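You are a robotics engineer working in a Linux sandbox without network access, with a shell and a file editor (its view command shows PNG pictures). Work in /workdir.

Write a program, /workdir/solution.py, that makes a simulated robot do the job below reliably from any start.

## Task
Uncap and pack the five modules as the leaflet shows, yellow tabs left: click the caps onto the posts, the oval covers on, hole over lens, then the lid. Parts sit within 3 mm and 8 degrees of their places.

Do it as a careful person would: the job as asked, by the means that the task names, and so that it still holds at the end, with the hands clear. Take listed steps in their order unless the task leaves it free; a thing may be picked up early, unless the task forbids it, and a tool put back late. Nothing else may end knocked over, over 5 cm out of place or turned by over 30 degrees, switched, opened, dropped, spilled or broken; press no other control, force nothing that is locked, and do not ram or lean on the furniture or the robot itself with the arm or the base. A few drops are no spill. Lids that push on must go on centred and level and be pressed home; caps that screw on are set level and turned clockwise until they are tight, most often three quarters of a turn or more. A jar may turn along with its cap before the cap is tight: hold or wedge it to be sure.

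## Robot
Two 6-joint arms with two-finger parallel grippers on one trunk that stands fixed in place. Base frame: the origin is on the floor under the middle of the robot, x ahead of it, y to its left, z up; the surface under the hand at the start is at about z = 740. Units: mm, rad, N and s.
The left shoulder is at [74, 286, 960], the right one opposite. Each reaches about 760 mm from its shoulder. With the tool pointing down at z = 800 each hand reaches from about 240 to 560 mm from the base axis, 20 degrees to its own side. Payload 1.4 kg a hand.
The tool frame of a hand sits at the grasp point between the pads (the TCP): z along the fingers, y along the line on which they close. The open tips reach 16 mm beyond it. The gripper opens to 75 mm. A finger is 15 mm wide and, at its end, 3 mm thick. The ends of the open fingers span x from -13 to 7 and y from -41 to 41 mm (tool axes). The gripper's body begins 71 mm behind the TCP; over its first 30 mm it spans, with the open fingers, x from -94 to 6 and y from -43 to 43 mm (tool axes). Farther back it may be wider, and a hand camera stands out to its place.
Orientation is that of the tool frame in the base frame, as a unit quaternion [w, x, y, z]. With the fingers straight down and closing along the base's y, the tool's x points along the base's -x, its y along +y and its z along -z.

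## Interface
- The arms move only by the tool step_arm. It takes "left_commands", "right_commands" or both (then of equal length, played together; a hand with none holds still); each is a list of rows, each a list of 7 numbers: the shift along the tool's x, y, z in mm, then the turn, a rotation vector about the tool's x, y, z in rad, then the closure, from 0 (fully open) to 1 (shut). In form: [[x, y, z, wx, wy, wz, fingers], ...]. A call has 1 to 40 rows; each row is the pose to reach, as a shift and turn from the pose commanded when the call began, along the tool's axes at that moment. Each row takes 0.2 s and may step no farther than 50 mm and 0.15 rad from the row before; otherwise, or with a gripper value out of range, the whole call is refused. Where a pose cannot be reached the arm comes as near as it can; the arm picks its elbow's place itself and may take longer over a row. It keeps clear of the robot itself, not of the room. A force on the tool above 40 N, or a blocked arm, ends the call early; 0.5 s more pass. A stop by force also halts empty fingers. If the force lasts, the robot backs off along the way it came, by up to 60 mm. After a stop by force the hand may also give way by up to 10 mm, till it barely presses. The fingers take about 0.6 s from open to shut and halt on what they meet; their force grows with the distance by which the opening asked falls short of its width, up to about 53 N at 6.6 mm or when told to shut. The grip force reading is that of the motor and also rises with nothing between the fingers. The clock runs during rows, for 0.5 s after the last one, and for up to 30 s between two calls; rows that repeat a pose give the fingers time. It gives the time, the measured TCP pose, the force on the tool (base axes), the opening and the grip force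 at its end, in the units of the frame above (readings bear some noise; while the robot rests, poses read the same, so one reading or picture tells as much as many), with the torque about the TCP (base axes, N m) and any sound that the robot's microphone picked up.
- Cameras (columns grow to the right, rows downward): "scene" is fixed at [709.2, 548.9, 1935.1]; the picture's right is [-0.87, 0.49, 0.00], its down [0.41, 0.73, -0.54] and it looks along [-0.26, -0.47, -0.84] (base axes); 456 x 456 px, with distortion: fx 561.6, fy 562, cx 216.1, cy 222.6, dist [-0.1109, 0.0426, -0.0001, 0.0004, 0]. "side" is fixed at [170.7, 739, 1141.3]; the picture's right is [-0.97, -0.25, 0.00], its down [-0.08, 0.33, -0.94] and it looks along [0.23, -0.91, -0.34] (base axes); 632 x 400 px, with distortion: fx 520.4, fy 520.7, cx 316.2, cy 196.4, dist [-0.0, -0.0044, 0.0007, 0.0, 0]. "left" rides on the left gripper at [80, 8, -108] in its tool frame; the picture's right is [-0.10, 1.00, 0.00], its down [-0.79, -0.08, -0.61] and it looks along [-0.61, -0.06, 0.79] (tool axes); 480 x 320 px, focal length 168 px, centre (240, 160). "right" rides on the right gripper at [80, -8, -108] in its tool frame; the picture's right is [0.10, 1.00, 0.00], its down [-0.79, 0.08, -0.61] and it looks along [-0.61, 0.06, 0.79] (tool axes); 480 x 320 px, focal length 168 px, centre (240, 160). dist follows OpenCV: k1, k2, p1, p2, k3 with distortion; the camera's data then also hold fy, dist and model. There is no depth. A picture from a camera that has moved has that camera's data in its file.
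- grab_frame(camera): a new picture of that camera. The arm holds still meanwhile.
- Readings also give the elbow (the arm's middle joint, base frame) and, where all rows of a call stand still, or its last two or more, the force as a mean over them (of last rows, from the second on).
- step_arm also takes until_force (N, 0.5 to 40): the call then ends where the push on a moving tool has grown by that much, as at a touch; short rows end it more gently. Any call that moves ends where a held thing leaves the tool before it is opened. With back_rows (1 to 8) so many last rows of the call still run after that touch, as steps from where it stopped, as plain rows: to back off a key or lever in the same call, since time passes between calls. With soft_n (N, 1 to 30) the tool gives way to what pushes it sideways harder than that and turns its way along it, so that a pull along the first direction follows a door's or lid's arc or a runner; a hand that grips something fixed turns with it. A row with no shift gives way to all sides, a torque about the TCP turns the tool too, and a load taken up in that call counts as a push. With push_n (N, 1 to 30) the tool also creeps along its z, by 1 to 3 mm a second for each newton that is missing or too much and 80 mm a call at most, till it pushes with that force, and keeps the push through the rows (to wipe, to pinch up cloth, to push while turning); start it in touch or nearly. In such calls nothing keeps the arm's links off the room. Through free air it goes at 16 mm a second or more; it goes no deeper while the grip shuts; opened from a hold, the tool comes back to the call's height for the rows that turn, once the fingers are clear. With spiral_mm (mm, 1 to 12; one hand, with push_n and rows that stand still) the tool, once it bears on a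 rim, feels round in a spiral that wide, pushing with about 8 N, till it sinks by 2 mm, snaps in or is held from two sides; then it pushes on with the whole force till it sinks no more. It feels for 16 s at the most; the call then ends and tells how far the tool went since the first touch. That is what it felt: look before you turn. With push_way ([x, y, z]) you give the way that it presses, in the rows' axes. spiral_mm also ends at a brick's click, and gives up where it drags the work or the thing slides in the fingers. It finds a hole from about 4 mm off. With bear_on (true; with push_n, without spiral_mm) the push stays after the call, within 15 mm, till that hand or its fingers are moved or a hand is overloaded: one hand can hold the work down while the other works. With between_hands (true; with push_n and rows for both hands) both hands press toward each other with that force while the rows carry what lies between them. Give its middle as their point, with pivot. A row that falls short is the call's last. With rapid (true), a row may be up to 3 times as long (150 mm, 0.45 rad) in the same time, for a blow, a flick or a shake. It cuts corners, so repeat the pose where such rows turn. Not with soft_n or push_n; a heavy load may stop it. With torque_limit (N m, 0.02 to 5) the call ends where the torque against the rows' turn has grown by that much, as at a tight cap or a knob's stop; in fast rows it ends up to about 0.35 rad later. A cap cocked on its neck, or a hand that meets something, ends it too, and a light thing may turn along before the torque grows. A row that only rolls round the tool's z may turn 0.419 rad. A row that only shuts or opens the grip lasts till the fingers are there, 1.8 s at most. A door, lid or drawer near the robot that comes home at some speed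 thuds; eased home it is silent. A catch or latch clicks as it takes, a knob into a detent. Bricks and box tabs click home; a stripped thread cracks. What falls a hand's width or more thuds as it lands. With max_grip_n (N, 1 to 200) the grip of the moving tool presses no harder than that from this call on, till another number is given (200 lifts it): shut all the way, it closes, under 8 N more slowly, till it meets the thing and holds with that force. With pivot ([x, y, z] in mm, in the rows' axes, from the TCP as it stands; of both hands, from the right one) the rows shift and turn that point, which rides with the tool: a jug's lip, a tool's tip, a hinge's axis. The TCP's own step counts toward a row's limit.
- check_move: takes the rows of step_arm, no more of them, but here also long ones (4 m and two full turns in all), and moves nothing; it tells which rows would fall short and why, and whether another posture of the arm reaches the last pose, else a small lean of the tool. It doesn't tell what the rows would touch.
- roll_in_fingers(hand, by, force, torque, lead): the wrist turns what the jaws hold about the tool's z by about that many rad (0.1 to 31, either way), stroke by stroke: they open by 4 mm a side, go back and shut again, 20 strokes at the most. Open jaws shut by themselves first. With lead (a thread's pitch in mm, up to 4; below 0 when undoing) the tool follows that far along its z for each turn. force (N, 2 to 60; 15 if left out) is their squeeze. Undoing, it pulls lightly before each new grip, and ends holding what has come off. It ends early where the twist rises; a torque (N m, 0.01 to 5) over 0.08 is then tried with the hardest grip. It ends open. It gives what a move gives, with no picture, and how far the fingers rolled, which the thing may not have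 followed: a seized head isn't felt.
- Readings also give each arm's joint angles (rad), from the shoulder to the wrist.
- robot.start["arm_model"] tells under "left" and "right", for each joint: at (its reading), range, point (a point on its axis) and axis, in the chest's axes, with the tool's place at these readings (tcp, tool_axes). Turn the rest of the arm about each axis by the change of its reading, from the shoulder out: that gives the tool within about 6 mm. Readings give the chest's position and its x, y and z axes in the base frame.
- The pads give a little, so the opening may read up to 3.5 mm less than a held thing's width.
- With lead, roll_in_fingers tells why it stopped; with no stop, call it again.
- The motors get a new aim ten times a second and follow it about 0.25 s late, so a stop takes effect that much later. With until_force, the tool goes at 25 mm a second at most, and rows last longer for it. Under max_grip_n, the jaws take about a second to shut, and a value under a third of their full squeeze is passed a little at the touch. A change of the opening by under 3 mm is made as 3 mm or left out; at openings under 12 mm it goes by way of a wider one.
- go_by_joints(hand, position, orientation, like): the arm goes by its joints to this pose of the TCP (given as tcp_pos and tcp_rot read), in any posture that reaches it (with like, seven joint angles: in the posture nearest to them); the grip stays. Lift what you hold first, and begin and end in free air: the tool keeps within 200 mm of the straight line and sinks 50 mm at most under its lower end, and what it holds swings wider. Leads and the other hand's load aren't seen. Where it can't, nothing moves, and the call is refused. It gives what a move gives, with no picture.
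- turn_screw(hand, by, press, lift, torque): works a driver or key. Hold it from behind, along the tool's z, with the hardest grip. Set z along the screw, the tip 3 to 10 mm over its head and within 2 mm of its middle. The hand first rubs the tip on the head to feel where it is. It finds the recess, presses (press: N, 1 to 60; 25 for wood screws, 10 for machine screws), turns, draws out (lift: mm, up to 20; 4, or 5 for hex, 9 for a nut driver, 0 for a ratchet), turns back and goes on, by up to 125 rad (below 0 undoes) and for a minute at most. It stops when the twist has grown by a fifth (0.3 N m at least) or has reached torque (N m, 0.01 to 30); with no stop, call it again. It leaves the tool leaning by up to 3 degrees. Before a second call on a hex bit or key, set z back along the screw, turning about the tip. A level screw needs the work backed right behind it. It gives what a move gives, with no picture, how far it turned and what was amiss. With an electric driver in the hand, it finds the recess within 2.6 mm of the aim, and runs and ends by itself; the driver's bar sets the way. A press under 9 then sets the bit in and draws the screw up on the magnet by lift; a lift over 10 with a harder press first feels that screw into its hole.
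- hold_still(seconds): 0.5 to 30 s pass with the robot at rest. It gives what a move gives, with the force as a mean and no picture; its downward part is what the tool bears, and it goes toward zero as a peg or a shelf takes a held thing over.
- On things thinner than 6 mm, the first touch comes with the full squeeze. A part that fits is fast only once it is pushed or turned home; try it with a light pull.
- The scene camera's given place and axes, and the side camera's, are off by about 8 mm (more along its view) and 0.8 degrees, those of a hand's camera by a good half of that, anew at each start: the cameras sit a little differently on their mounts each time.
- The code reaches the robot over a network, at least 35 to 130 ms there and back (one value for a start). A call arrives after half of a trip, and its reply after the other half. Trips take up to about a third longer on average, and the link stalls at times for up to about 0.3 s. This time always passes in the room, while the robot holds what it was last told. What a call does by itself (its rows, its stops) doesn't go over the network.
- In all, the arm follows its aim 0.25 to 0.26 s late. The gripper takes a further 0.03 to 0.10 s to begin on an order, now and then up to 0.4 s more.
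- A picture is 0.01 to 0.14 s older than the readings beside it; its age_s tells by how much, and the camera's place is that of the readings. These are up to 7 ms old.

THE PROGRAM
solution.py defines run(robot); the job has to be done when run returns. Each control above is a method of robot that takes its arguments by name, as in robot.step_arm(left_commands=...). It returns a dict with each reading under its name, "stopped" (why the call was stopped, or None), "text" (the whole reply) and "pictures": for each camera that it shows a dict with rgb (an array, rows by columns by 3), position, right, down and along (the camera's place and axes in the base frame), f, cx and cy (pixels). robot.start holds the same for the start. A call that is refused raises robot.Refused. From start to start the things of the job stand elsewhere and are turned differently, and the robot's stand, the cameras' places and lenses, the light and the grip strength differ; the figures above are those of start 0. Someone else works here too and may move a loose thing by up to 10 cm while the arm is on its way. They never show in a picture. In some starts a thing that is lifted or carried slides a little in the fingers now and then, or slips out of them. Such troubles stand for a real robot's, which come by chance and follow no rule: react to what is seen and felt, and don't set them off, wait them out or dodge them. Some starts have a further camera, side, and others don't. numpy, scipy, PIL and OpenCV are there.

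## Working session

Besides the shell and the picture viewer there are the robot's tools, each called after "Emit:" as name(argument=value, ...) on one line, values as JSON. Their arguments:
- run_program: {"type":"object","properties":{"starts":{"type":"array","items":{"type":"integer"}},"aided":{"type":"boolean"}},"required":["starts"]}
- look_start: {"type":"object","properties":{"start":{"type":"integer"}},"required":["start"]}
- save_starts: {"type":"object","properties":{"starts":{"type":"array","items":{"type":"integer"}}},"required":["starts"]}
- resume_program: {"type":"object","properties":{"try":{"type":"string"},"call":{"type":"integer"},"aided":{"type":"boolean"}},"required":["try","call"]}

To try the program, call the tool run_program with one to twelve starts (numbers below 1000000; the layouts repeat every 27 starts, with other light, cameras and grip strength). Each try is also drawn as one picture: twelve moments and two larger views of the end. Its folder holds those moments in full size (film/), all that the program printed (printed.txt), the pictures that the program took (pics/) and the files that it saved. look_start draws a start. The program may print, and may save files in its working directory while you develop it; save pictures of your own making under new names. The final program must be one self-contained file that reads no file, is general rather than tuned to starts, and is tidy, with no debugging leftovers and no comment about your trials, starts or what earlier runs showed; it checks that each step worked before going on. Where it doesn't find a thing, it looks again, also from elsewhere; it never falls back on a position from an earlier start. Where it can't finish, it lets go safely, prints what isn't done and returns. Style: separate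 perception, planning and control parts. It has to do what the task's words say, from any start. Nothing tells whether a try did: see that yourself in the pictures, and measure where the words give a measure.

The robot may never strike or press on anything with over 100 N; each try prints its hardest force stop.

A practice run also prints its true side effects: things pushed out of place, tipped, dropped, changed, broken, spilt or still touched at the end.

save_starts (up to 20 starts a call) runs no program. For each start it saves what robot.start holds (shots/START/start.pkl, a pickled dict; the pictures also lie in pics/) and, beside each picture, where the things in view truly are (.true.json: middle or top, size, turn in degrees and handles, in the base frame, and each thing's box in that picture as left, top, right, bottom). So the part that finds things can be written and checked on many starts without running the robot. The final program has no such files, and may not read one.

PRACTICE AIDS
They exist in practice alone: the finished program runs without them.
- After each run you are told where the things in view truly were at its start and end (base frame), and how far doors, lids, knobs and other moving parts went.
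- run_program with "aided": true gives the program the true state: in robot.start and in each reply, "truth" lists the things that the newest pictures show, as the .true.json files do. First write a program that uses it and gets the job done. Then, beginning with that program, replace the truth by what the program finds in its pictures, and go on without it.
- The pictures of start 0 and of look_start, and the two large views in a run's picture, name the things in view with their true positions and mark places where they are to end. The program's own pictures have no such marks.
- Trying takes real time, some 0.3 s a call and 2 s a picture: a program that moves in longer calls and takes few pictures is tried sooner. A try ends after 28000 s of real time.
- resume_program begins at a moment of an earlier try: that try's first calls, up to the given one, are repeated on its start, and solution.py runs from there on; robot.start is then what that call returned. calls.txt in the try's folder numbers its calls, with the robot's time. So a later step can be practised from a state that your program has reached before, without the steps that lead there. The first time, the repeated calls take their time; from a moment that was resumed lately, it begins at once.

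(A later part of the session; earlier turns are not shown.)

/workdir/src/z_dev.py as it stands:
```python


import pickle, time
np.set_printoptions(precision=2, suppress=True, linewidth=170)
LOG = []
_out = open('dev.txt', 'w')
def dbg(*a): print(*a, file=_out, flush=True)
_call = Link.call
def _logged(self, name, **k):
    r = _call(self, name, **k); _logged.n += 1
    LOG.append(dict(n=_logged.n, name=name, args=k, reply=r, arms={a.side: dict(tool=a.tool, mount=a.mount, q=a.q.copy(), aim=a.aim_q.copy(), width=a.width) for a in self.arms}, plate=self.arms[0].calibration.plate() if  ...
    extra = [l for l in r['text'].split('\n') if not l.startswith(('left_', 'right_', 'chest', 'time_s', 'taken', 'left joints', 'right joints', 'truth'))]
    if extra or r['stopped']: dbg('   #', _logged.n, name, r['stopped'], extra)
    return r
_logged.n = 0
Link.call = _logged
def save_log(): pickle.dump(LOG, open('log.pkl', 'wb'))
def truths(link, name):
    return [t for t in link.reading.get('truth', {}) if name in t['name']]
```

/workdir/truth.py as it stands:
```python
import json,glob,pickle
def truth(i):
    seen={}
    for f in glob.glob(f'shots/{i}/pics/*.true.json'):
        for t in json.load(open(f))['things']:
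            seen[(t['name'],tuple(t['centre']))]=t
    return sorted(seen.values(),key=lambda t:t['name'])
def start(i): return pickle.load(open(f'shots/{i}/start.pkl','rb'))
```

```bash
cd /workdir; ls; wc -l src/*; cat mk.sh; cat lib.py
```

```text
a1.py
a2.py
a3.py
ba.py
devlib.py
e1.py
e2.py
e3.py
edge.py
g1.py
g2.py
grip.pkl
k1.py
lib.py
mk.sh
mont.py
p1.py
p2.py
pics
plate.pkl
plate2.pkl
plot.py
runs
shots
solution.py
src
start0
t1.py
truth.py
up.py
v
  177 src/a_geometry.py
  150 src/b_shapes.py
  213 src/c_vision.py
  245 src/d_arm.py
   19 src/z_dev.py
  804 total
#!/bin/bash
cat src/[a-y]_*.py src/z_dev.py "$@" > solution.py
import glob,pickle
for _f in sorted(glob.glob('/workdir/src/[a-y]_*.py')): exec(compile(open(_f).read(),_f,'exec'))
np.set_printoptions(precision=2,suppress=True,linewidth=170)
from truth import *; from mont import mont
def loadlog(run): return pickle.load(open(glob.glob(f'/workdir/runs/{run}*/log.pkl')[0],'rb'))
def logshot(e):
    (side,pic),=e['reply']['pictures'].items()
    if side not in e['arms']: return Shot(pic)
    a=e['arms'][side]; return Shot(pic,a['tool']@a['mount']).masked([apply(a['tool'],h) for h in gripper_hulls(a['width'])])
def crop(shot,centre,half=40,s=5,shapes=(),gamma=1.0):
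    c=np.round(centre).astype(int); hx,hy=(half,half) if np.isscalar(half) else half
    im=cv2.getRectSubPix(shot.rgb,(2*hx+1,2*hy+1),(float(c[0]),float(c[1])))
    im=cv2.resize(255*(im/255)**gamma,None,fx=s,fy=s,interpolation=cv2.INTER_CUBIC).clip(0,255).astype(np.uint8)[...,::-1].copy()
    for k,(shape,T) in enumerate(shapes):
        P,t,_,_=shape.edges(apply(inverse(T),shot.eye)); uv=shot.edge_pixels(T,P,t)[0]
        for u in uv[shot.sees(uv)]: cv2.circle(im,tuple((((u-c+[hx,hy]+.5)*s-.5)*16).clip(-1e5,1e5).astype(int)),16,[(0,255,0),(255,0,255),(255,255,0)][k%3],-1,cv2.LINE_AA,4)
    return im
```

```bash
cd /workdir; cat src/a_geometry.py src/b_shapes.py
```

```text
"""Uncap five camera modules and pack them in a blister, as the leaflet shows.

The file has five parts: geometry, the shapes of the things, perception, planning and
control. Lengths are in mm and angles in rad; a pose is a 4 x 4 matrix in the base frame.
"""
import itertools

import cv2
import numpy as np
from scipy.spatial.transform import Rotation

# ======================================================================================
# Geometry
# ======================================================================================

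DEG = np.pi / 180
UP = np.array([0.0, 0.0, 1.0])
FINGERS_DOWN = np.diag([-1.0, 1.0, -1.0])


def skew(v):
    v = np.asarray(v, float)
    m = np.zeros(v.shape[:-1] + (3, 3))
    m[..., 2, 1], m[..., 0, 2], m[..., 1, 0] = v[..., 0], v[..., 1], v[..., 2]
    return m - np.swapaxes(m, -1, -2)


def rotation(vector):
    """Rotation matrices of one or many rotation vectors."""
    vector = np.asarray(vector, float)
    angle = np.linalg.norm(vector, axis=-1)[..., None, None]
    k = skew(vector)
    return np.eye(3) + np.sinc(angle / np.pi) * k + 0.5 * np.sinc(angle / (2 * np.pi)) ** 2 * k @ k


def rotation_vector(matrix):
    return Rotation.from_matrix(matrix).as_rotvec()


def pose(position=(0.0, 0.0, 0.0), axes=None):
    position = np.asarray(position, float)
    axes = np.eye(3) if axes is None else np.asarray(axes, float)
    result = np.zeros(np.broadcast_shapes(position.shape[:-1], axes.shape[:-2]) + (4, 4))
    result[..., :3, :3], result[..., :3, 3], result[..., 3, 3] = axes, position, 1.0
    return result


def flat_pose(x, y, z, yaw=0.0):
    return pose([x, y, z], rotation([0.0, 0.0, yaw]))


def inverse(frame):
    axes = np.swapaxes(frame[..., :3, :3], -1, -2)
    return pose(-(axes @ frame[..., :3, 3:])[..., 0], axes)


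def apply(frame, points):
    return np.asarray(points, float) @ np.swapaxes(frame[..., :3, :3], -1, -2) + (
        frame[..., None, :3, 3] if frame.ndim > 2 else frame[:3, 3])


def step_pose(step):
    """The pose of a step: a shift and a rotation vector."""
    step = np.asarray(step, float)
    return pose(step[..., :3], rotation(step[..., 3:]))


def pose_step(frame):
    return np.concatenate([frame[..., :3, 3], rotation_vector(frame[..., :3, :3])], axis=-1)


def shifted(frame, shift):
    result = frame.copy()
    result[..., :3, 3] += shift
    return result


def raised(frame, height):
    return shifted(frame, height * UP)


def between(a, b, share):
    """Poses on the straight way from a to b."""
    share = np.asarray(share, float)[..., None]
    turn = rotation_vector(a[:3, :3].T @ b[:3, :3])
    return pose(a[:3, 3] + share * (b[:3, 3] - a[:3, 3]), a[:3, :3] @ rotation(share * turn))


def yaw_of(frame):
    return np.arctan2(frame[1, 0] - frame[0, 1], frame[0, 0] + frame[1, 1])


def tilt_of(frame):
    return np.arccos(np.clip(frame[2, 2], -1, 1))


def wrap(angle, period=2 * np.pi):
    return (angle + period / 2) % period - period / 2


def nearest_rotation(matrix):
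    u, _, v = np.linalg.svd(np.asarray(matrix, float))
    return u @ v


def tool_axes(yaw=0.0, lean=0.0):
    """Fingers down, turned by yaw, and leaning so that the tips point away from the camera."""
    return rotation([0.0, 0.0, yaw]) @ rotation([0.0, -lean, 0.0]) @ FINGERS_DOWN


class Chain:
    """The kinematics of one arm; all methods take one posture or an array of them."""

    JOINTS = [0, 1, 3, 4, 5, 6]

    def __init__(self, start, side):
        model = start["arm_model"][side]
        chest = pose(start["chest position"], nearest_rotation(np.transpose(start["chest axes"])))
        self.home = np.array(model["at"])[self.JOINTS]
        self.low, self.high = np.array(model["range"])[self.JOINTS].T
        self.points = apply(chest, np.array(model["point"])[self.JOINTS])
        axes = np.array(model["axis"])[self.JOINTS] @ chest[:3, :3].T
        self.axes = axes / np.linalg.norm(axes, axis=1, keepdims=True)
        self.tool = chest @ pose(model["tcp"], nearest_rotation(np.transpose(model["tool_axes"])))
        self.base = self.points[0]

    def frames(self, q):
        """The tool's pose, and the joints' points and axes."""
        turns = rotation((np.asarray(q, float) - self.home)[..., None] * self.axes)
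        links = pose(self.points - (turns @ self.points[..., None])[..., 0], turns)
        moved, points, axes = links[..., 0, :, :], [], []
        for j in range(6):
            if j:
                moved = moved @ links[..., j, :, :]
            points.append(moved[..., :3, :3] @ self.points[j] + moved[..., :3, 3])
            axes.append(moved[..., :3, :3] @ self.axes[j])
        return moved @ self.tool, np.stack(points, -2), np.stack(axes, -2)

    def forward(self, q):
        return self.frames(q)[0]

    def jacobian(self, q):
        tool, points, axes = self.frames(q)
        sweep = np.cross(axes, tool[..., None, :3, 3] - points)
        return tool, np.swapaxes(np.concatenate([sweep, axes], -1), -1, -2)

    def seed(self, goal):
        """A posture from which the search for the goal converges."""
        tool, points, _ = self.frames(self.home)
        azimuth = lambda v: np.arctan2(v[..., 1], v[..., 0])
        facing = azimuth(points[3] - self.base)
        wrist = apply(goal, [apply(inverse(tool), points[5])])[..., 0, :]
        swing = wrap(azimuth(wrist - self.base) - facing)
        across = lambda frame: azimuth(frame[..., :3, 1])
        roll = wrap(across(goal) - across(tool) - swing)
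        q = np.zeros(goal.shape[:-2] + (6,)) + [0.0, 0.7, 1.45, 0.9, np.pi / 2, 0.0]
        q[..., 0] = self.home[0] + swing * np.sign(self.axes[0, 2])
        q[..., 5] = wrap(self.home[5] + roll * np.sign(self.axes[5, 2]))
        return q

    def solve(self, goal, seed=None):
        """Joint angles for the goal, and how far they leave the tool from it."""
        q = self.seed(goal) if seed is None else np.zeros(goal.shape[:-2] + (6,)) + seed
        scale = np.array([1, 1, 1, 200, 200, 200.0])
        for _ in range(25):
            tool, jacobian = self.jacobian(q)
            turn = rotation_vector(goal[..., :3, :3] @ np.swapaxes(tool[..., :3, :3], -1, -2))
            error = np.concatenate([goal[..., :3, 3] - tool[..., :3, 3], turn], -1) * scale
            miss = np.linalg.norm(error, axis=-1)
            if miss.max() < 0.01:
                break
            weighted = np.swapaxes(jacobian * scale[:, None], -1, -2)
            normal = weighted @ np.swapaxes(weighted, -1, -2) + 4.0 * np.eye(6)
            change = np.linalg.solve(normal, weighted @ error[..., None])[..., 0]
            q = q + change * 0.4 / np.maximum(0.4, np.abs(change).max(-1, keepdims=True))
            q[..., 2] = np.maximum(q[..., 2], 0.28)
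        return q, miss


# ======================================================================================
# Shapes of the things, each in its own frame with z = 0 at its foot
# ======================================================================================

GREY, BLUE, VALUE = range(3)          # the picture channel in which an outline shows best
DARK, BRIGHT, EITHER = 1, -1, 0       # how the inside of an outline compares with the outside


def rounded_box(half_x, half_y, radius, spacing, centre=(0.0, 0.0)):
    """Points and outward normals, anticlockwise round a box with round corners."""
    points, normals = [], []
    for k in range(4):
        turn = rotation([0, 0, k * np.pi / 2])[:2, :2]
        a, b = ((half_x, half_y), (half_y, half_x))[k % 2]
        count = int(round(2 * (b - radius) / spacing))
        for y in (b - radius) * ((2 * np.arange(count) + 1) / max(count, 1) - 1):
            points.append(turn @ [a, y])
            normals.append(turn[:, 0])
        count = int(round(radius * np.pi / 2 / spacing))
        for angle in (np.arange(count) + 0.5) / max(count, 1) * np.pi / 2:
            normal = np.array([np.cos(angle), np.sin(angle)])
            points.append(turn @ ([a - radius, b - radius] + radius * normal))
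            normals.append(turn @ normal)
    return np.array(points) + centre, np.array(normals)


def circle(radius, spacing, centre=(0.0, 0.0)):
    return rounded_box(radius, radius, radius, spacing, centre)


def polygon(corners, spacing):
    points, normals = [], []
    for a, b in zip(np.array(corners), np.roll(corners, -1, axis=0)):
        length = np.linalg.norm(b - a)
        count = max(1, int(round(length / spacing)))
        points += [a + (b - a) * (k + 0.5) / count for k in range(count)]
        normals += [np.array([b[1] - a[1], a[0] - b[0]]) / length] * count
    return np.array(points), np.array(normals)


class Outline:
    """A closed line drawn through several heights; rings are pairs of inset and height."""

    def __init__(self, line, rings, channel, polarity, top_only=False, walls=False):
        self.xy, self.normal = line
        self.inset, self.height = np.array(rings, float).T
        self.channel, self.polarity = channel, polarity
        self.top_only, self.walls = top_only, walls

    def ring_points(self, ring):
        ring = np.broadcast_to(ring, len(self.xy))
        return np.column_stack([self.xy - self.normal * self.inset[ring, None], self.height[ring]])

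    def corners(self):
        return np.vstack([self.ring_points(k) for k in range(len(self.height))])

    def silhouette(self, eye):
        """Points and tangents of the outline as it is seen from the eye."""
        away = ((self.xy - eye[:2]) * self.normal).sum(1)
        ring = np.arctan2(away[:, None] - self.inset, eye[2] - self.height).argmax(1)
        points = self.ring_points(ring)
        tangents = np.column_stack([-self.normal[:, 1], self.normal[:, 0], np.zeros(len(ring))])
        keep = (ring == 0) if self.top_only else np.ones(len(ring), bool)
        points, tangents = [points[keep]], [tangents[keep]]
        if self.walls:
            low, high = self.height[self.inset == 0].min(), self.height[self.inset == 0].max()
            heights = np.arange(low + 1.0, high - 0.5, 2.0)
            for k in np.flatnonzero(away * np.roll(away, -1) < 0):
                after = (k + 1) % len(away)
                xy = self.xy[k] + (self.xy[after] - self.xy[k]) * away[k] / (away[k] - away[after])
                points.append(np.column_stack([np.tile(xy, (len(heights), 1)), heights]))
                tangents.append(np.tile(UP * np.sign(away[after]), (len(heights), 1)))
        return np.vstack(points), np.vstack(tangents)


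class Shape:
    def __init__(self, *outlines):
        self.outlines = outlines
        self.corners = np.vstack([outline.corners() for outline in outlines])

    def edges(self, eye):
        parts = [outline.silhouette(eye) for outline in self.outlines]
        counts = [len(points) for points, _ in parts]
        return (np.vstack([points for points, _ in parts]), np.vstack([tangents for _, tangents in parts]),
                np.repeat([outline.channel for outline in self.outlines], counts),
                np.repeat([outline.polarity for outline in self.outlines], counts))


class FingerShape:
    """The outline of both open fingers in the tool frame."""

    HALF_GAP = 38.1
    OUTER_Z = 16 + 1.016 * (np.array([14.5, 8, 0, -8, -14, -20, -26, -32, -37, -42, -46]) - 16)
    OUTER_Y = 1.016 * np.array([1.73, 3.03, 4.44, 5.78, 7.34, 9.98, 12.44, 14.97, 17.07, 19.16, 20.82])
    INNER_Z = 16 + 1.016 * (np.array([14, 8, 0, -8, -18, -28]) - 16)
    INNER_X = 1.016 * np.array([-7.66, -13.14, -19.75, -24.71, -31.18, -37.49])

    def edges(self, eye):
        points, tangents = [], []
        for side in (-1, 1):
            outer = np.column_stack([np.full(11, 6.6), side * (self.HALF_GAP + self.OUTER_Y), self.OUTER_Z])
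            inner = np.column_stack([self.INNER_X, np.full(6, side * self.HALF_GAP), self.INNER_Z])
            for line, sense in ((outer, side), (inner, -side)):
                for a, b in zip(line[:-1], line[1:]):
                    points += [a + (b - a) * (k + 0.5) / 4 for k in range(4)]
                    tangents += [sense * (b - a) / np.linalg.norm(b - a)] * 4
            points.append([5.6, side * (self.HALF_GAP + 1.2), 16.0])
            tangents.append([0.0, 1.0, 0.0])
        return np.array(points), np.array(tangents), np.full(len(points), VALUE), np.full(len(points), DARK)


def gripper_hulls(width):
    """Convex pieces of the gripper, in the tool frame, for a given opening."""
    tip = [(6.6, 0, 16), (6.6, 2, 16), (-7, 0, 16), (-7, 2, 16)]
    middle = [(6.6, 0, -13), (6.6, 7.2, -13), (-28, 0, -13), (-28, 4, -13)]
    root = [(6.6, 0, -70), (6.6, 23, -70), (6.6, 22, -48), (-94, 0, -66), (-94, 12, -70), (-52, 0, -45)]
    hulls = [(np.array(piece, float) + [0, width / 2, 0]) * [1, side, 1]
             for side in (-1, 1) for piece in (tip + middle, middle + root)]
    half = max(45.0, width / 2 + 23)
    return hulls + [np.array(list(itertools.product((-94, 6.6), (-half, half), (-63, -100))), float)]


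TABLE_Z = 740.0
PLATE_TOP = 8.0
POST_PITCH = 45.0
POST_TOP = 24.0
NEST_X = -75.0


def bracket_outline(side):
    inner_x, inner_y, wall, leg = 17.87, 85.25, 4.45, 14.03
    outer_x, outer_y, end = inner_x + wall, inner_y + wall, inner_y - leg
    corners = [(-outer_x, end), (-inner_x, end), (-inner_x, inner_y), (inner_x, inner_y),
               (inner_x, end), (outer_x, end), (outer_x, outer_y), (-outer_x, outer_y)]
    return Outline(polygon(side * np.array(corners) + [NEST_X, 0], 5.0),
                   [(0, PLATE_TOP + 4.6), (0, PLATE_TOP)], GREY, DARK)


def post_outline(k):
    return Outline(circle(12.15, 3.2, (0, POST_PITCH * (k - 2))),
                   [(1.92, 23.9), (0, PLATE_TOP), (0, 17.75)], BLUE, DARK)


PLATE_RIM = Outline(rounded_box(67.8, 118.6, 0, 12.0, (-41.16, 0)), [(0, PLATE_TOP), (0, 0)], GREY, BRIGHT,
                    top_only=True)
BARE_PLATE = Shape(PLATE_RIM, bracket_outline(1), bracket_outline(-1), *map(post_outline, range(5)))
CAPPED_MODULE = Shape(Outline(circle(12.4, 2.0), [(2.0, 22.0), (0.4, 20.0), (0, 0), (0, 10)], VALUE, DARK, walls=True))
FINGERS = FingerShape()
```

```bash
cd /workdir; cat src/c_vision.py src/d_arm.py src/z_dev.py; cat t1.py
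```

```text
# ======================================================================================
# Perception: pictures, and fitting shapes to them
# ======================================================================================

def sample(image, uv):
    """The image's values at any array of pixel positions."""
    flat = np.asarray(uv, np.float32).reshape(-1, 2)
    padded = np.zeros((-(-len(flat) // 1024) * 1024, 2), np.float32)
    padded[:len(flat)] = flat
    if not len(flat):
        return np.zeros(np.shape(uv)[:-1] + image.shape[2:], image.dtype)
    values = cv2.remap(image, padded.reshape(-1, 1024, 2), None, cv2.INTER_CUBIC, borderMode=cv2.BORDER_REPLICATE)
    return values.reshape((-1,) + image.shape[2:])[:len(flat)].reshape(np.shape(uv)[:-1] + image.shape[2:])


def picture_pose(picture):
    return pose(picture["position"], nearest_rotation(np.transpose([picture[k] for k in ("right", "down", "along")])))


class Shot:
    """A picture without distortion, the pose of its camera, and the pixels that are hidden."""

    def __init__(self, picture, camera=None):
        self.camera = picture_pose(picture) if camera is None else camera
        self.focal = np.array([picture["f"], picture.get("fy", picture["f"])])
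        self.centre = np.array([picture["cx"], picture["cy"]]) - 0.5
        rgb = np.ascontiguousarray(picture["rgb"], np.uint8)
        if "dist" in picture:
            matrix = np.array([[self.focal[0], 0, self.centre[0]], [0, self.focal[1], self.centre[1]], [0, 0, 1]])
            rgb = cv2.undistort(rgb, matrix, np.array(picture["dist"], float))
        self.rgb = rgb.astype(np.float32)
        self.channels = [self.rgb.mean(2), self.rgb[..., 2].copy(), self.rgb.max(2)]
        self.hidden = np.zeros(rgb.shape[:2], np.uint8)

    @property
    def eye(self):
        return self.camera[:3, 3]

    def pixels(self, local):
        return local[..., :2] / np.maximum(local[..., 2:], 5.0) * self.focal + self.centre

    def project(self, points):
        return self.pixels(apply(inverse(self.camera), points))

    def on_plane(self, uv, height):
        local = (np.asarray(uv, float) - self.centre) / self.focal
        rays = np.concatenate([local, np.ones(local.shape[:-1] + (1,))], -1) @ self.camera[:3, :3].T
        return self.eye + rays * (height - self.eye[2]) / np.minimum(rays[..., 2:], -1e-3)

    def masked(self, hulls, margin=2):
        """The same shot with these convex bodies hidden as well."""
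        shot = Shot.__new__(Shot)
        shot.__dict__.update(self.__dict__)
        mask = np.zeros_like(self.hidden)
        for hull in hulls:
            uv = np.round(np.clip(self.project(hull), -4000, 4000)).astype(np.int32)
            cv2.fillConvexPoly(mask, cv2.convexHull(uv), 1)
        if margin:
            mask = cv2.dilate(mask, cv2.getStructuringElement(cv2.MORPH_ELLIPSE, (2 * margin + 1,) * 2))
        shot.hidden = self.hidden | mask
        return shot

    def sees(self, uv):
        ij = np.round(uv).astype(int)
        size = np.array(self.hidden.shape[::-1])
        inside = ((ij >= 3) & (ij < size - 3)).all(-1)
        ij = np.clip(ij, 0, size - 1)
        return inside & (self.hidden[ij[..., 1], ij[..., 0]] == 0)

    def edge_pixels(self, frame, points, tangents):
        """Where edges of a thing at this pose (or these poses) lie, and their outward normals."""
        relative = inverse(self.camera) @ frame
        local = apply(relative, points)
        normal = np.cross(local, tangents @ np.swapaxes(relative[..., :3, :3], -1, -2))[..., :2]
        return self.pixels(local), normal / (np.linalg.norm(normal, axis=-1, keepdims=True) + 1e-9), local


def find_edges(image, uv, normals, reach, polarity):
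    """The offset and the height of the clearest step in brightness along each normal."""
    offsets = np.arange(-reach - 1, reach + 1.01, 0.5)
    lines = uv[:, None] + offsets[:, None] * normals[:, None]
    sideways = (normals[:, ::-1] * [1, -1])[:, None]
    profile = sample(image, np.stack([lines - sideways, lines, lines + sideways])).mean(0)
    slope, offsets = profile[:, 2:] - profile[:, :-2], offsets[1:-1]
    slope = np.where(polarity[:, None] == EITHER, np.abs(slope), slope * polarity[:, None])
    peak = np.zeros(slope.shape, bool)
    peak[:, 1:-1] = (slope[:, 1:-1] >= slope[:, :-2]) & (slope[:, 1:-1] > slope[:, 2:])
    merit = np.where(peak, slope, 0) * np.exp(-0.5 * (offsets / reach) ** 2)
    k, rows = merit.argmax(1).clip(1, len(offsets) - 2), np.arange(len(uv))
    before, best, after = slope[rows, k - 1], slope[rows, k], slope[rows, k + 1]
    found = merit.max(1) > 0
    offset = offsets[k] + 0.25 * (before - after) / np.minimum(before - 2 * best + after, -1e-9)
    return np.where(found, offset, 0), np.where(found, best, 0)


def contrast(shot, shape, frames, blur=1.2, limit=0.4):
    """For each pose, how well the shape's edges lie on steps in brightness."""
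    eye = apply(inverse(frames[len(frames) // 2]), shot.eye)
    points, tangents, channel, polarity = shape.edges(eye)
    uv, normals, _ = shot.edge_pixels(frames, points, tangents)
    steps = np.zeros(uv.shape[:2], np.float32)
    for k in np.unique(channel):
        image = cv2.GaussianBlur(np.log(shot.channels[k] + 15), (0, 0), blur)
        here, stride = uv[:, channel == k], normals[:, channel == k] * 1.3 * blur
        steps[:, channel == k] = sample(image, here + stride) - sample(image, here - stride)
    steps = np.clip(np.where(polarity == EITHER, np.abs(steps), steps * polarity), -limit, limit)
    seen = shot.sees(uv)
    return (steps * seen).sum(1) / np.maximum(seen.sum(1), 0.5 * len(points))


def best_pose(shot, shape, frames, **options):
    return frames[contrast(shot, shape, frames, **options).argmax()]


def grid(*ranges):
    return np.stack(np.meshgrid(*ranges, indexing="ij"), -1).reshape(-1, len(ranges))


def span(half, step):
    count = int(round(half / step))
    return np.arange(-count, count + 1) * step


class Fit:
    """A shape's pose as found in a shot; information is about a step in the thing's own frame."""

    def __init__(self, frame, information, matched, visible):
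        self.pose, self.information, self.matched = frame, information, matched
        self.share = matched / max(visible, 1)


def fit_shape(shot, shape, start, spread, expected=None, reaches=(4, 2.5, 1.5), faintest=5.0):
    """Move a shape from the start pose onto the picture's edges.

    spread holds the standard deviations of a step from the expected pose, in the thing's frame.
    """
    expected = start if expected is None else expected
    prior = np.diag(1 / np.square(spread)) if np.ndim(spread) == 1 else np.linalg.inv(spread)
    frame = start
    for reach in reaches:
        points, tangents, channel, polarity = shape.edges(apply(inverse(frame), shot.eye))
        uv, normals, _ = shot.edge_pixels(frame, points, tangents)
        seen = shot.sees(uv)
        offset, height = np.zeros(len(uv)), np.zeros(len(uv))
        for k in np.unique(channel[seen]):
            pick = seen & (channel == k)
            offset[pick], height[pick] = find_edges(shot.channels[k], uv[pick], normals[pick], reach, polarity[pick])
        target = uv + offset[:, None] * normals
        clear = (height > faintest) * np.minimum(1, height / (3 * faintest))
        for scale in np.array([0.6, 0.4, 0.3, 0.3]) * reach:
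            relative = inverse(shot.camera) @ frame
            local = apply(relative, points)
            error = ((shot.pixels(local) - target) * normals).sum(1)
            depth = np.maximum(local[:, 2:], 5.0)
            across = normals * shot.focal / depth
            pull = np.column_stack([across, -(across * local[:, :2] / depth).sum(1)]) @ relative[:3, :3]
            jacobian = np.hstack([pull, np.cross(points, pull)])
            weight = clear / (1 + (error / scale) ** 2) ** 2 / 0.4 ** 2
            information = jacobian.T @ (jacobian * weight[:, None])
            gradient = jacobian.T @ (weight * error) + prior @ pose_step(inverse(expected) @ frame)
            frame = frame @ step_pose(-np.linalg.solve(information + prior, gradient))
    return Fit(frame, information, int(((clear > 0) & (np.abs(error) < 0.7)).sum()), int(seen.sum()))


def find_mount(picture, tool):
    """The hand camera's true pose in the tool frame, from the outline of the open fingers."""
    nominal = inverse(tool) @ picture_pose(picture)
    shot = Shot(picture, np.eye(4))
    expected = inverse(nominal)
    start = best_pose(shot, FINGERS, pose(grid(span(10, 2), span(10, 2), span(20, 4))) @ expected, blur=1.5)
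    fit = fit_shape(shot, FINGERS, start, [6, 6, 6, 0.006, 0.006, 0.006], expected, (4, 3, 2, 1.5))
    return inverse(fit.pose), fit.share


def blobs(mask, smallest):
    count, _, stats, centres = cv2.connectedComponentsWithStats(mask.astype(np.uint8))
    return [(centres[k], stats[k, 4]) for k in range(1, count) if stats[k, 4] >= smallest]


def yellowness(rgb):
    red, green, blue = np.moveaxis(rgb, -1, 0)
    return (np.minimum(red, 1.15 * green) - blue) / (red + 20)


def guess_plate(shots):
    """The plate's rough pose, from its row of five yellow posts, or None."""
    row = POST_PITCH * np.arange(-2, 3)
    best, best_score = None, 2.5
    for shot in shots:
        found = [shot.on_plane(uv, TABLE_Z + 17)[:2] for uv, _ in blobs(yellowness(shot.rgb) > 0.42, 15)]
        found = np.array([xy for xy in found if 200 < xy[0] < 750 and abs(xy[1]) < 450]).reshape(-1, 2)
        for a, b in itertools.permutations(found, 2):
            gaps = round(np.linalg.norm(b - a) / POST_PITCH)
            along = (b - a) / np.linalg.norm(b - a)
            if not 2 <= gaps <= 4 or along[1] < 0.7:
                continue
            posts = a + (row[:, None] - row[0]) * (b - a) / (gaps * POST_PITCH)
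            miss = np.linalg.norm(posts[:, None] - found, axis=2).min(1)
            score = np.exp(-(miss / 8) ** 2).sum() - abs(np.linalg.norm(b - a) / gaps - POST_PITCH) / 10
            if score > best_score:
                best, best_score = flat_pose(*posts[2], TABLE_Z, np.arctan2(-along[0], along[1])), score
    return best


def search_plate(shot, shape, expected):
    """The plate's pose in a shot whose camera may be off by several degrees."""
    frame = expected
    for turn, roll, depth, step, blur in ((0.26, 0.12, 0.0, 0.02, 2.5), (0.03, 0.06, 24.0, 0.01, 1.5)):
        steps = grid([0], [0], span(depth, 8.0), span(turn, step), span(turn, step), span(roll, 2 * step))
        frame = best_pose(shot, shape, shot.camera @ step_pose(steps) @ inverse(shot.camera) @ frame, blur=blur)
    return fit_shape(shot, shape, frame, [20, 20, 20, 0.1, 0.1, 0.1], reaches=(7, 5, 3, 2, 1.5))


# ======================================================================================
# Control: the arms, their calibration and their friction
# ======================================================================================

class Calibration:
    """A Kalman filter for the plate's pose and for what parts an arm's readings from the truth."""

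    OFFSET, SAG, PLAY, FLANGE, DRIFT = (slice(6 * k, 6 * k + 6) for k in range(5))
    MEAN = np.r_[np.zeros(12), np.array([4.1, 2.0, 0.5, 1.6, 1.9, 1.2]) * 1e-3, np.zeros(12)]
    SPREAD = np.r_[np.array([8, 8, 8, 50, 50, 50, 0.1, 6, 6, 12, 12, 0.1, 0.5, 0.4, 0.3, 0.5, 0.5, 0.3]) * 1e-3,
                   0.6, 0.4, 0.6, 0.004, 0.004, 0.004, np.array([0.7, 0.7, 0.9, 1.5, 1.5, 1.0]) * 1e-3]

    def __init__(self):
        self.state = np.r_[np.zeros(3), self.MEAN, self.MEAN]
        self.covariance = np.diag(np.r_[30, 30, 0.03, self.SPREAD, self.SPREAD] ** 2)

    def part(self, side):
        first = 3 + len(self.MEAN) * (side == "right")
        return slice(first, first + len(self.MEAN))

    def plate(self, state=None):
        state = self.state if state is None else state
        zero = np.zeros(state.shape[:-1])
        return pose(np.stack([state[..., 0], state[..., 1], zero + TABLE_Z], -1),
                    rotation(np.stack([zero, zero, state[..., 2]], -1)))

    def set_plate(self, frame):
        self.state[:3] = frame[0, 3], frame[1, 3], yaw_of(frame)

    def forget_drift(self, side, distance):
        """What was learnt of one spot fades as the hand leaves it."""
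        keep = np.exp(-distance / 120.0)
        index = np.arange(len(self.state))[self.part(side)][self.DRIFT]
        self.state[index] *= keep
        self.covariance[index] *= keep
        self.covariance[:, index] *= keep
        self.covariance[index, index] += (1 - keep ** 2) * self.SPREAD[self.DRIFT] ** 2

    def update(self, predict, seen, information):
        """Take in a relative pose that was seen; predict gives that pose for an array of states."""
        noise = np.linalg.inv(information + np.diag([1e-4] * 3 + [1.0] * 3))
        noise += np.diag([0.08, 0.08, 0.08, 4e-4, 4e-4, 4e-4]) ** 2
        steps = np.sqrt(np.diag(self.covariance)) * 1e-2 + 1e-9
        state = self.state
        for _ in range(3):
            errors = pose_step(inverse(seen) @ predict(np.vstack([state, state + np.diag(steps)])))
            jacobian = ((errors[1:] - errors[0]) / steps[:, None]).T
            surprise = errors[0] + jacobian @ (self.state - state)
            doubt = np.linalg.inv(jacobian @ self.covariance @ jacobian.T + noise)
            gain = self.covariance @ jacobian.T @ doubt
            state = self.state - gain @ surprise
        distance = np.sqrt(surprise @ doubt @ surprise)
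        if distance < 14:
            self.state = state
            self.covariance = self.covariance - gain @ jacobian @ self.covariance
            self.covariance = (self.covariance + self.covariance.T) / 2
        return distance


class Link:
    """The calls to the robot, with the newest readings."""

    def __init__(self, robot):
        self.robot, self.reading, self.arms = robot, robot.start, []

    def call(self, name, **arguments):
        reply = getattr(self.robot, name)(**arguments)
        if "left_tcp_pos" in reply:
            self.reading = reply
            for arm in self.arms:
                arm.read(reply)
        return reply

    def picture(self, camera):
        return self.call("grab_frame", camera=camera)["pictures"][camera]


class Arm:
    """One arm, moved by true poses of its tool: it makes up for friction, play and offsets."""

    OPEN = 75.0

    def __init__(self, link, side, calibration):
        self.link, self.side, self.calibration = link, side, calibration
        self.chain = Chain(link.reading, side)
        self.q, self.slack = self.chain.home.copy(), np.zeros(6)
        self.lag = {1: np.array([8, 25, 13, 20, 17, 14]) * 1e-3, -1: np.array([8, 33, 18, 20, 17, 14]) * 1e-3}
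        self.closure, self.mount = 0.0, None
        self.read(link.reading)
        self.aim_q = self.q.copy()
        link.arms.append(self)

    # ---- where the arm is

    def read(self, reply):
        w, x, y, z = reply[self.side + "_tcp_rot"]
        self.read_pose = pose(reply[self.side + "_tcp_pos"], Rotation.from_quat([x, y, z, w]).as_matrix())
        q = np.array(reply[self.side + "_joint angles"])[Chain.JOINTS]
        tool, jacobian = self.chain.jacobian(q)
        shift = jacobian[:3]
        q = q + shift.T @ np.linalg.solve(shift @ shift.T + 4e4 * np.eye(3), self.read_pose[:3, 3] - tool[:3, 3])
        self.take_up_slack(q)
        self.width = reply[self.side + "_gripper_width"]
        self.force = np.array(reply[self.side + "_force"])

    def take_up_slack(self, q):
        play = np.maximum(self.parameters()[Calibration.PLAY], 2e-4)
        self.slack = np.clip(self.slack + (q - self.q) / play, -1, 1)
        self.q = q

    def parameters(self, state=None):
        return (self.calibration.state if state is None else state)[..., self.calibration.part(self.side)]

    def joint_error(self, q, slack, parameters):
        tool, points, axes = self.chain.frames(q)
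        lever = apply(tool, np.array([[-44.0, 0.0, -130.0]])) - points
        load = -np.cross(axes, lever)[..., 2] / 300
        return (parameters[..., Calibration.OFFSET] + parameters[..., Calibration.DRIFT]
                + parameters[..., Calibration.SAG] * load - parameters[..., Calibration.PLAY] * slack)

    def tool_at(self, q, slack, state=None):
        parameters = self.parameters(state)
        return (self.chain.forward(q + self.joint_error(q, slack, parameters))
                @ step_pose(parameters[..., Calibration.FLANGE]))

    @property
    def tool(self):
        return self.tool_at(self.q, self.slack)

    def joints_for(self, goal, seed=None):
        """The readings at which the tool truly is at the goal, without play, and the miss."""
        parameters = self.parameters()
        q, miss = self.chain.solve(goal @ inverse(step_pose(parameters[Calibration.FLANGE])), seed)
        return q - self.joint_error(q, 0.0, parameters), miss

    def look(self):
        shot = Shot(self.link.picture(self.side), self.tool @ self.mount)
        return shot.masked([apply(self.tool, hull) for hull in gripper_hulls(self.width)])

    def learn_from_plate(self, shot, fit):
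        def predict(states):
            return inverse(self.tool_at(self.q, self.slack, states) @ self.mount) @ self.calibration.plate(states)

        distance = self.calibration.update(predict, inverse(shot.camera) @ fit.pose, fit.information)
        shot.camera = self.tool @ self.mount
        return distance

    # ---- moving

    def rows(self, aims):
        steps = pose_step(inverse(self.chain.forward(self.aim_q)) @ self.chain.forward(aims))
        return [[*map(float, step), float(self.closure)] for step in steps]

    def send(self, aims, **options):
        """Command these joint angles, a row each."""
        aims = np.clip(np.atleast_2d(aims), self.chain.low + 0.002, self.chain.high - 0.002)
        before = self.tool
        for first in range(0, len(aims), 16):
            part = aims[first:first + 16] if len(aims) - first > 22 else aims[first:]
            reply = self.link.call("step_arm", **{self.side + "_commands": self.rows(part)}, **options)
            self.aim_q = part[-1]
            if reply["stopped"] or len(part) != 16:
                break
        self.calibration.forget_drift(self.side, np.linalg.norm((self.tool - before)[:3] @ [100, 0, 0, 1]))
        return reply

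    def go_by_joints(self, q):
        frame = self.chain.forward(q)
        x, y, z, w = Rotation.from_matrix(frame[:3, :3]).as_quat()
        self.link.call("go_by_joints", hand=self.side, position=frame[:3, 3].tolist(), orientation=[w, x, y, z])
        self.aim_q = np.array(q, float)

    def lead(self, direction):
        """How far the command has to be ahead of each joint to move it."""
        return np.where(direction > 0, self.lag[1], -self.lag[-1]) * np.abs(direction)

    def follow(self, path, rest=2, **options):
        """Move through postures given without play, leading each joint by its friction."""
        play = self.parameters()[Calibration.PLAY]
        here, ahead, slack, aims = self.q - play * self.slack, self.aim_q - self.q, self.slack, []
        for q in path:
            moving = np.abs(q - here) > 0.0012
            direction = np.sign(q - here) * moving
            here, slack = np.where(moving, q, here), np.where(moving, direction, slack)
            ahead = np.where(moving, self.lead(direction), np.clip(ahead, -0.7 * self.lag[-1], 0.7 * self.lag[1]))
            aims.append(here + play * slack + ahead)
        reply = self.send(self.spaced(aims + aims[-1:] * rest), **options)
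        self.slack = np.where(np.abs(path - path[-1]).max(0) > 0.02, slack, self.slack)
        return reply

    def spaced(self, aims):
        """The same way with rows added where a step would be too long."""
        result, last = [], self.aim_q
        for aim in aims:
            step = pose_step(inverse(self.chain.forward(last)) @ self.chain.forward(aim))
            count = int(max(np.linalg.norm(step[:3]) / 44, np.linalg.norm(step[3:]) / 0.135)) + 1
            result += [last + (aim - last) * (k + 1) / count for k in range(count)]
            last = aim
        return np.array(result)

    def move(self, goal, speed=150.0, rest=2, **options):
        """Take the tool along a straight line, easing in at the end."""
        step = pose_step(inverse(self.tool) @ goal)
        seconds = max(np.linalg.norm(step[:3]) / speed, np.linalg.norm(step[3:]) / 0.5)
        count = int(np.ceil(1.3 * seconds / 0.2))
        share = 1 - (1 - np.arange(1, count + 1) / count) ** 1.4
        frames = between(self.tool, goal, share)
        return self.follow(self.joints_for(frames, self.q if np.linalg.norm(step[3:]) < 0.5 else None)[0], rest, **options)

    def settle(self, goal, tolerance=0.4, tries=6):
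        """Nudge the joints until the tool is at the goal; gives the distance that is left."""
        subsets = grid(*[[0, 1]] * 6)
        weight = np.array([1, 1, 0.7, 30, 30, 30])
        for _ in range(tries):
            tool = self.tool
            error = weight * np.r_[goal[:3, 3] - tool[:3, 3], rotation_vector(goal[:3, :3] @ tool[:3, :3].T)]
            if np.linalg.norm(error) < tolerance:
                break
            columns = (weight[:, None] * self.chain.jacobian(self.q)[1]) * subsets[:, None, :]
            rows = np.swapaxes(columns, 1, 2)
            changes = np.linalg.solve(rows @ columns + 25.0 * np.eye(6), (rows @ error)[..., None])
            left = ((columns @ changes)[..., 0] - error) ** 2
            jitter = (columns * 0.0016) ** 2
            cost = left.sum(1) + jitter.sum((1, 2))
            change = changes[1 + cost[1:].argmin(), :, 0]
            self.nudge(change)
        return np.linalg.norm((goal - self.tool)[:3, 3])

    def nudge(self, change):
        direction = np.sign(change)
        play = self.parameters()[Calibration.PLAY]
        before, ahead = self.q, self.aim_q - self.q
        travel = change + play * (direction - self.slack) * (direction != 0)
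        lead = np.where(direction != 0, direction * np.maximum(direction * ahead, np.abs(self.lead(direction))),
                        np.clip(ahead, -0.7 * self.lag[-1], 0.7 * self.lag[1]))
        self.send([before + travel + lead] * 2)
        moved = (self.q - before) * direction > 0.001
        for sense in (1, -1):
            self.lag[sense] += 0.3 * (moved & (direction == sense)) * (sense * (self.aim_q - self.q) - self.lag[sense])

    def set_width(self, width, **options):
        self.closure = float(np.clip(1 - width / self.OPEN, 0, 1))
        return self.send([self.aim_q] * 2, **options)


import pickle, time
np.set_printoptions(precision=2, suppress=True, linewidth=170)
LOG = []
_out = open('dev.txt', 'w')
def dbg(*a): print(*a, file=_out, flush=True)
_call = Link.call
def _logged(self, name, **k):
    r = _call(self, name, **k); _logged.n += 1
    LOG.append(dict(n=_logged.n, name=name, args=k, reply=r, arms={a.side: dict(tool=a.tool, mount=a.mount, q=a.q.copy(), aim=a.aim_q.copy(), width=a.width) for a in self.arms}, plate=self.arms[0].calibration.plate() if self.arms else None))
    extra = [l for l in r['text'].split('\n') if not l.startswith(('left_', 'right_', 'chest', 'time_s', 'taken', 'left joints', 'right joints', 'truth'))]
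    if extra or r['stopped']: dbg('   #', _logged.n, name, r['stopped'], extra)
    return r
_logged.n = 0
Link.call = _logged
def save_log(): pickle.dump(LOG, open('log.pkl', 'wb'))
def truths(link, name):
    return [t for t in link.reading.get('truth', {}) if name in t['name']]
from lib import *
import time
g,M,NOM=pickle.load(open('grip.pkl','rb'))
for i in range(27):
    s=start(i); o=[]
    for k,h in enumerate(('left','right')):
        w,x,y,z=s[h+'_tcp_rot']; T=pose(s[h+'_tcp_pos'],Rotation.from_quat([x,y,z,w]).as_matrix())
        t=time.time(); m,sh=find_mount(s['pictures'][h],T); o+=[m[:3,3]-NOM[h][0]-M[2*i+k][:3],round(sh,2)]
    P=guess_plate([Shot(p) for p in s['pictures'].values()])
    if i%3==0 or min(o[1],o[3])<.85: print(i,*o,round(time.time()-t,2),P[:2,3],round(yaw_of(P)/DEG,1))
```

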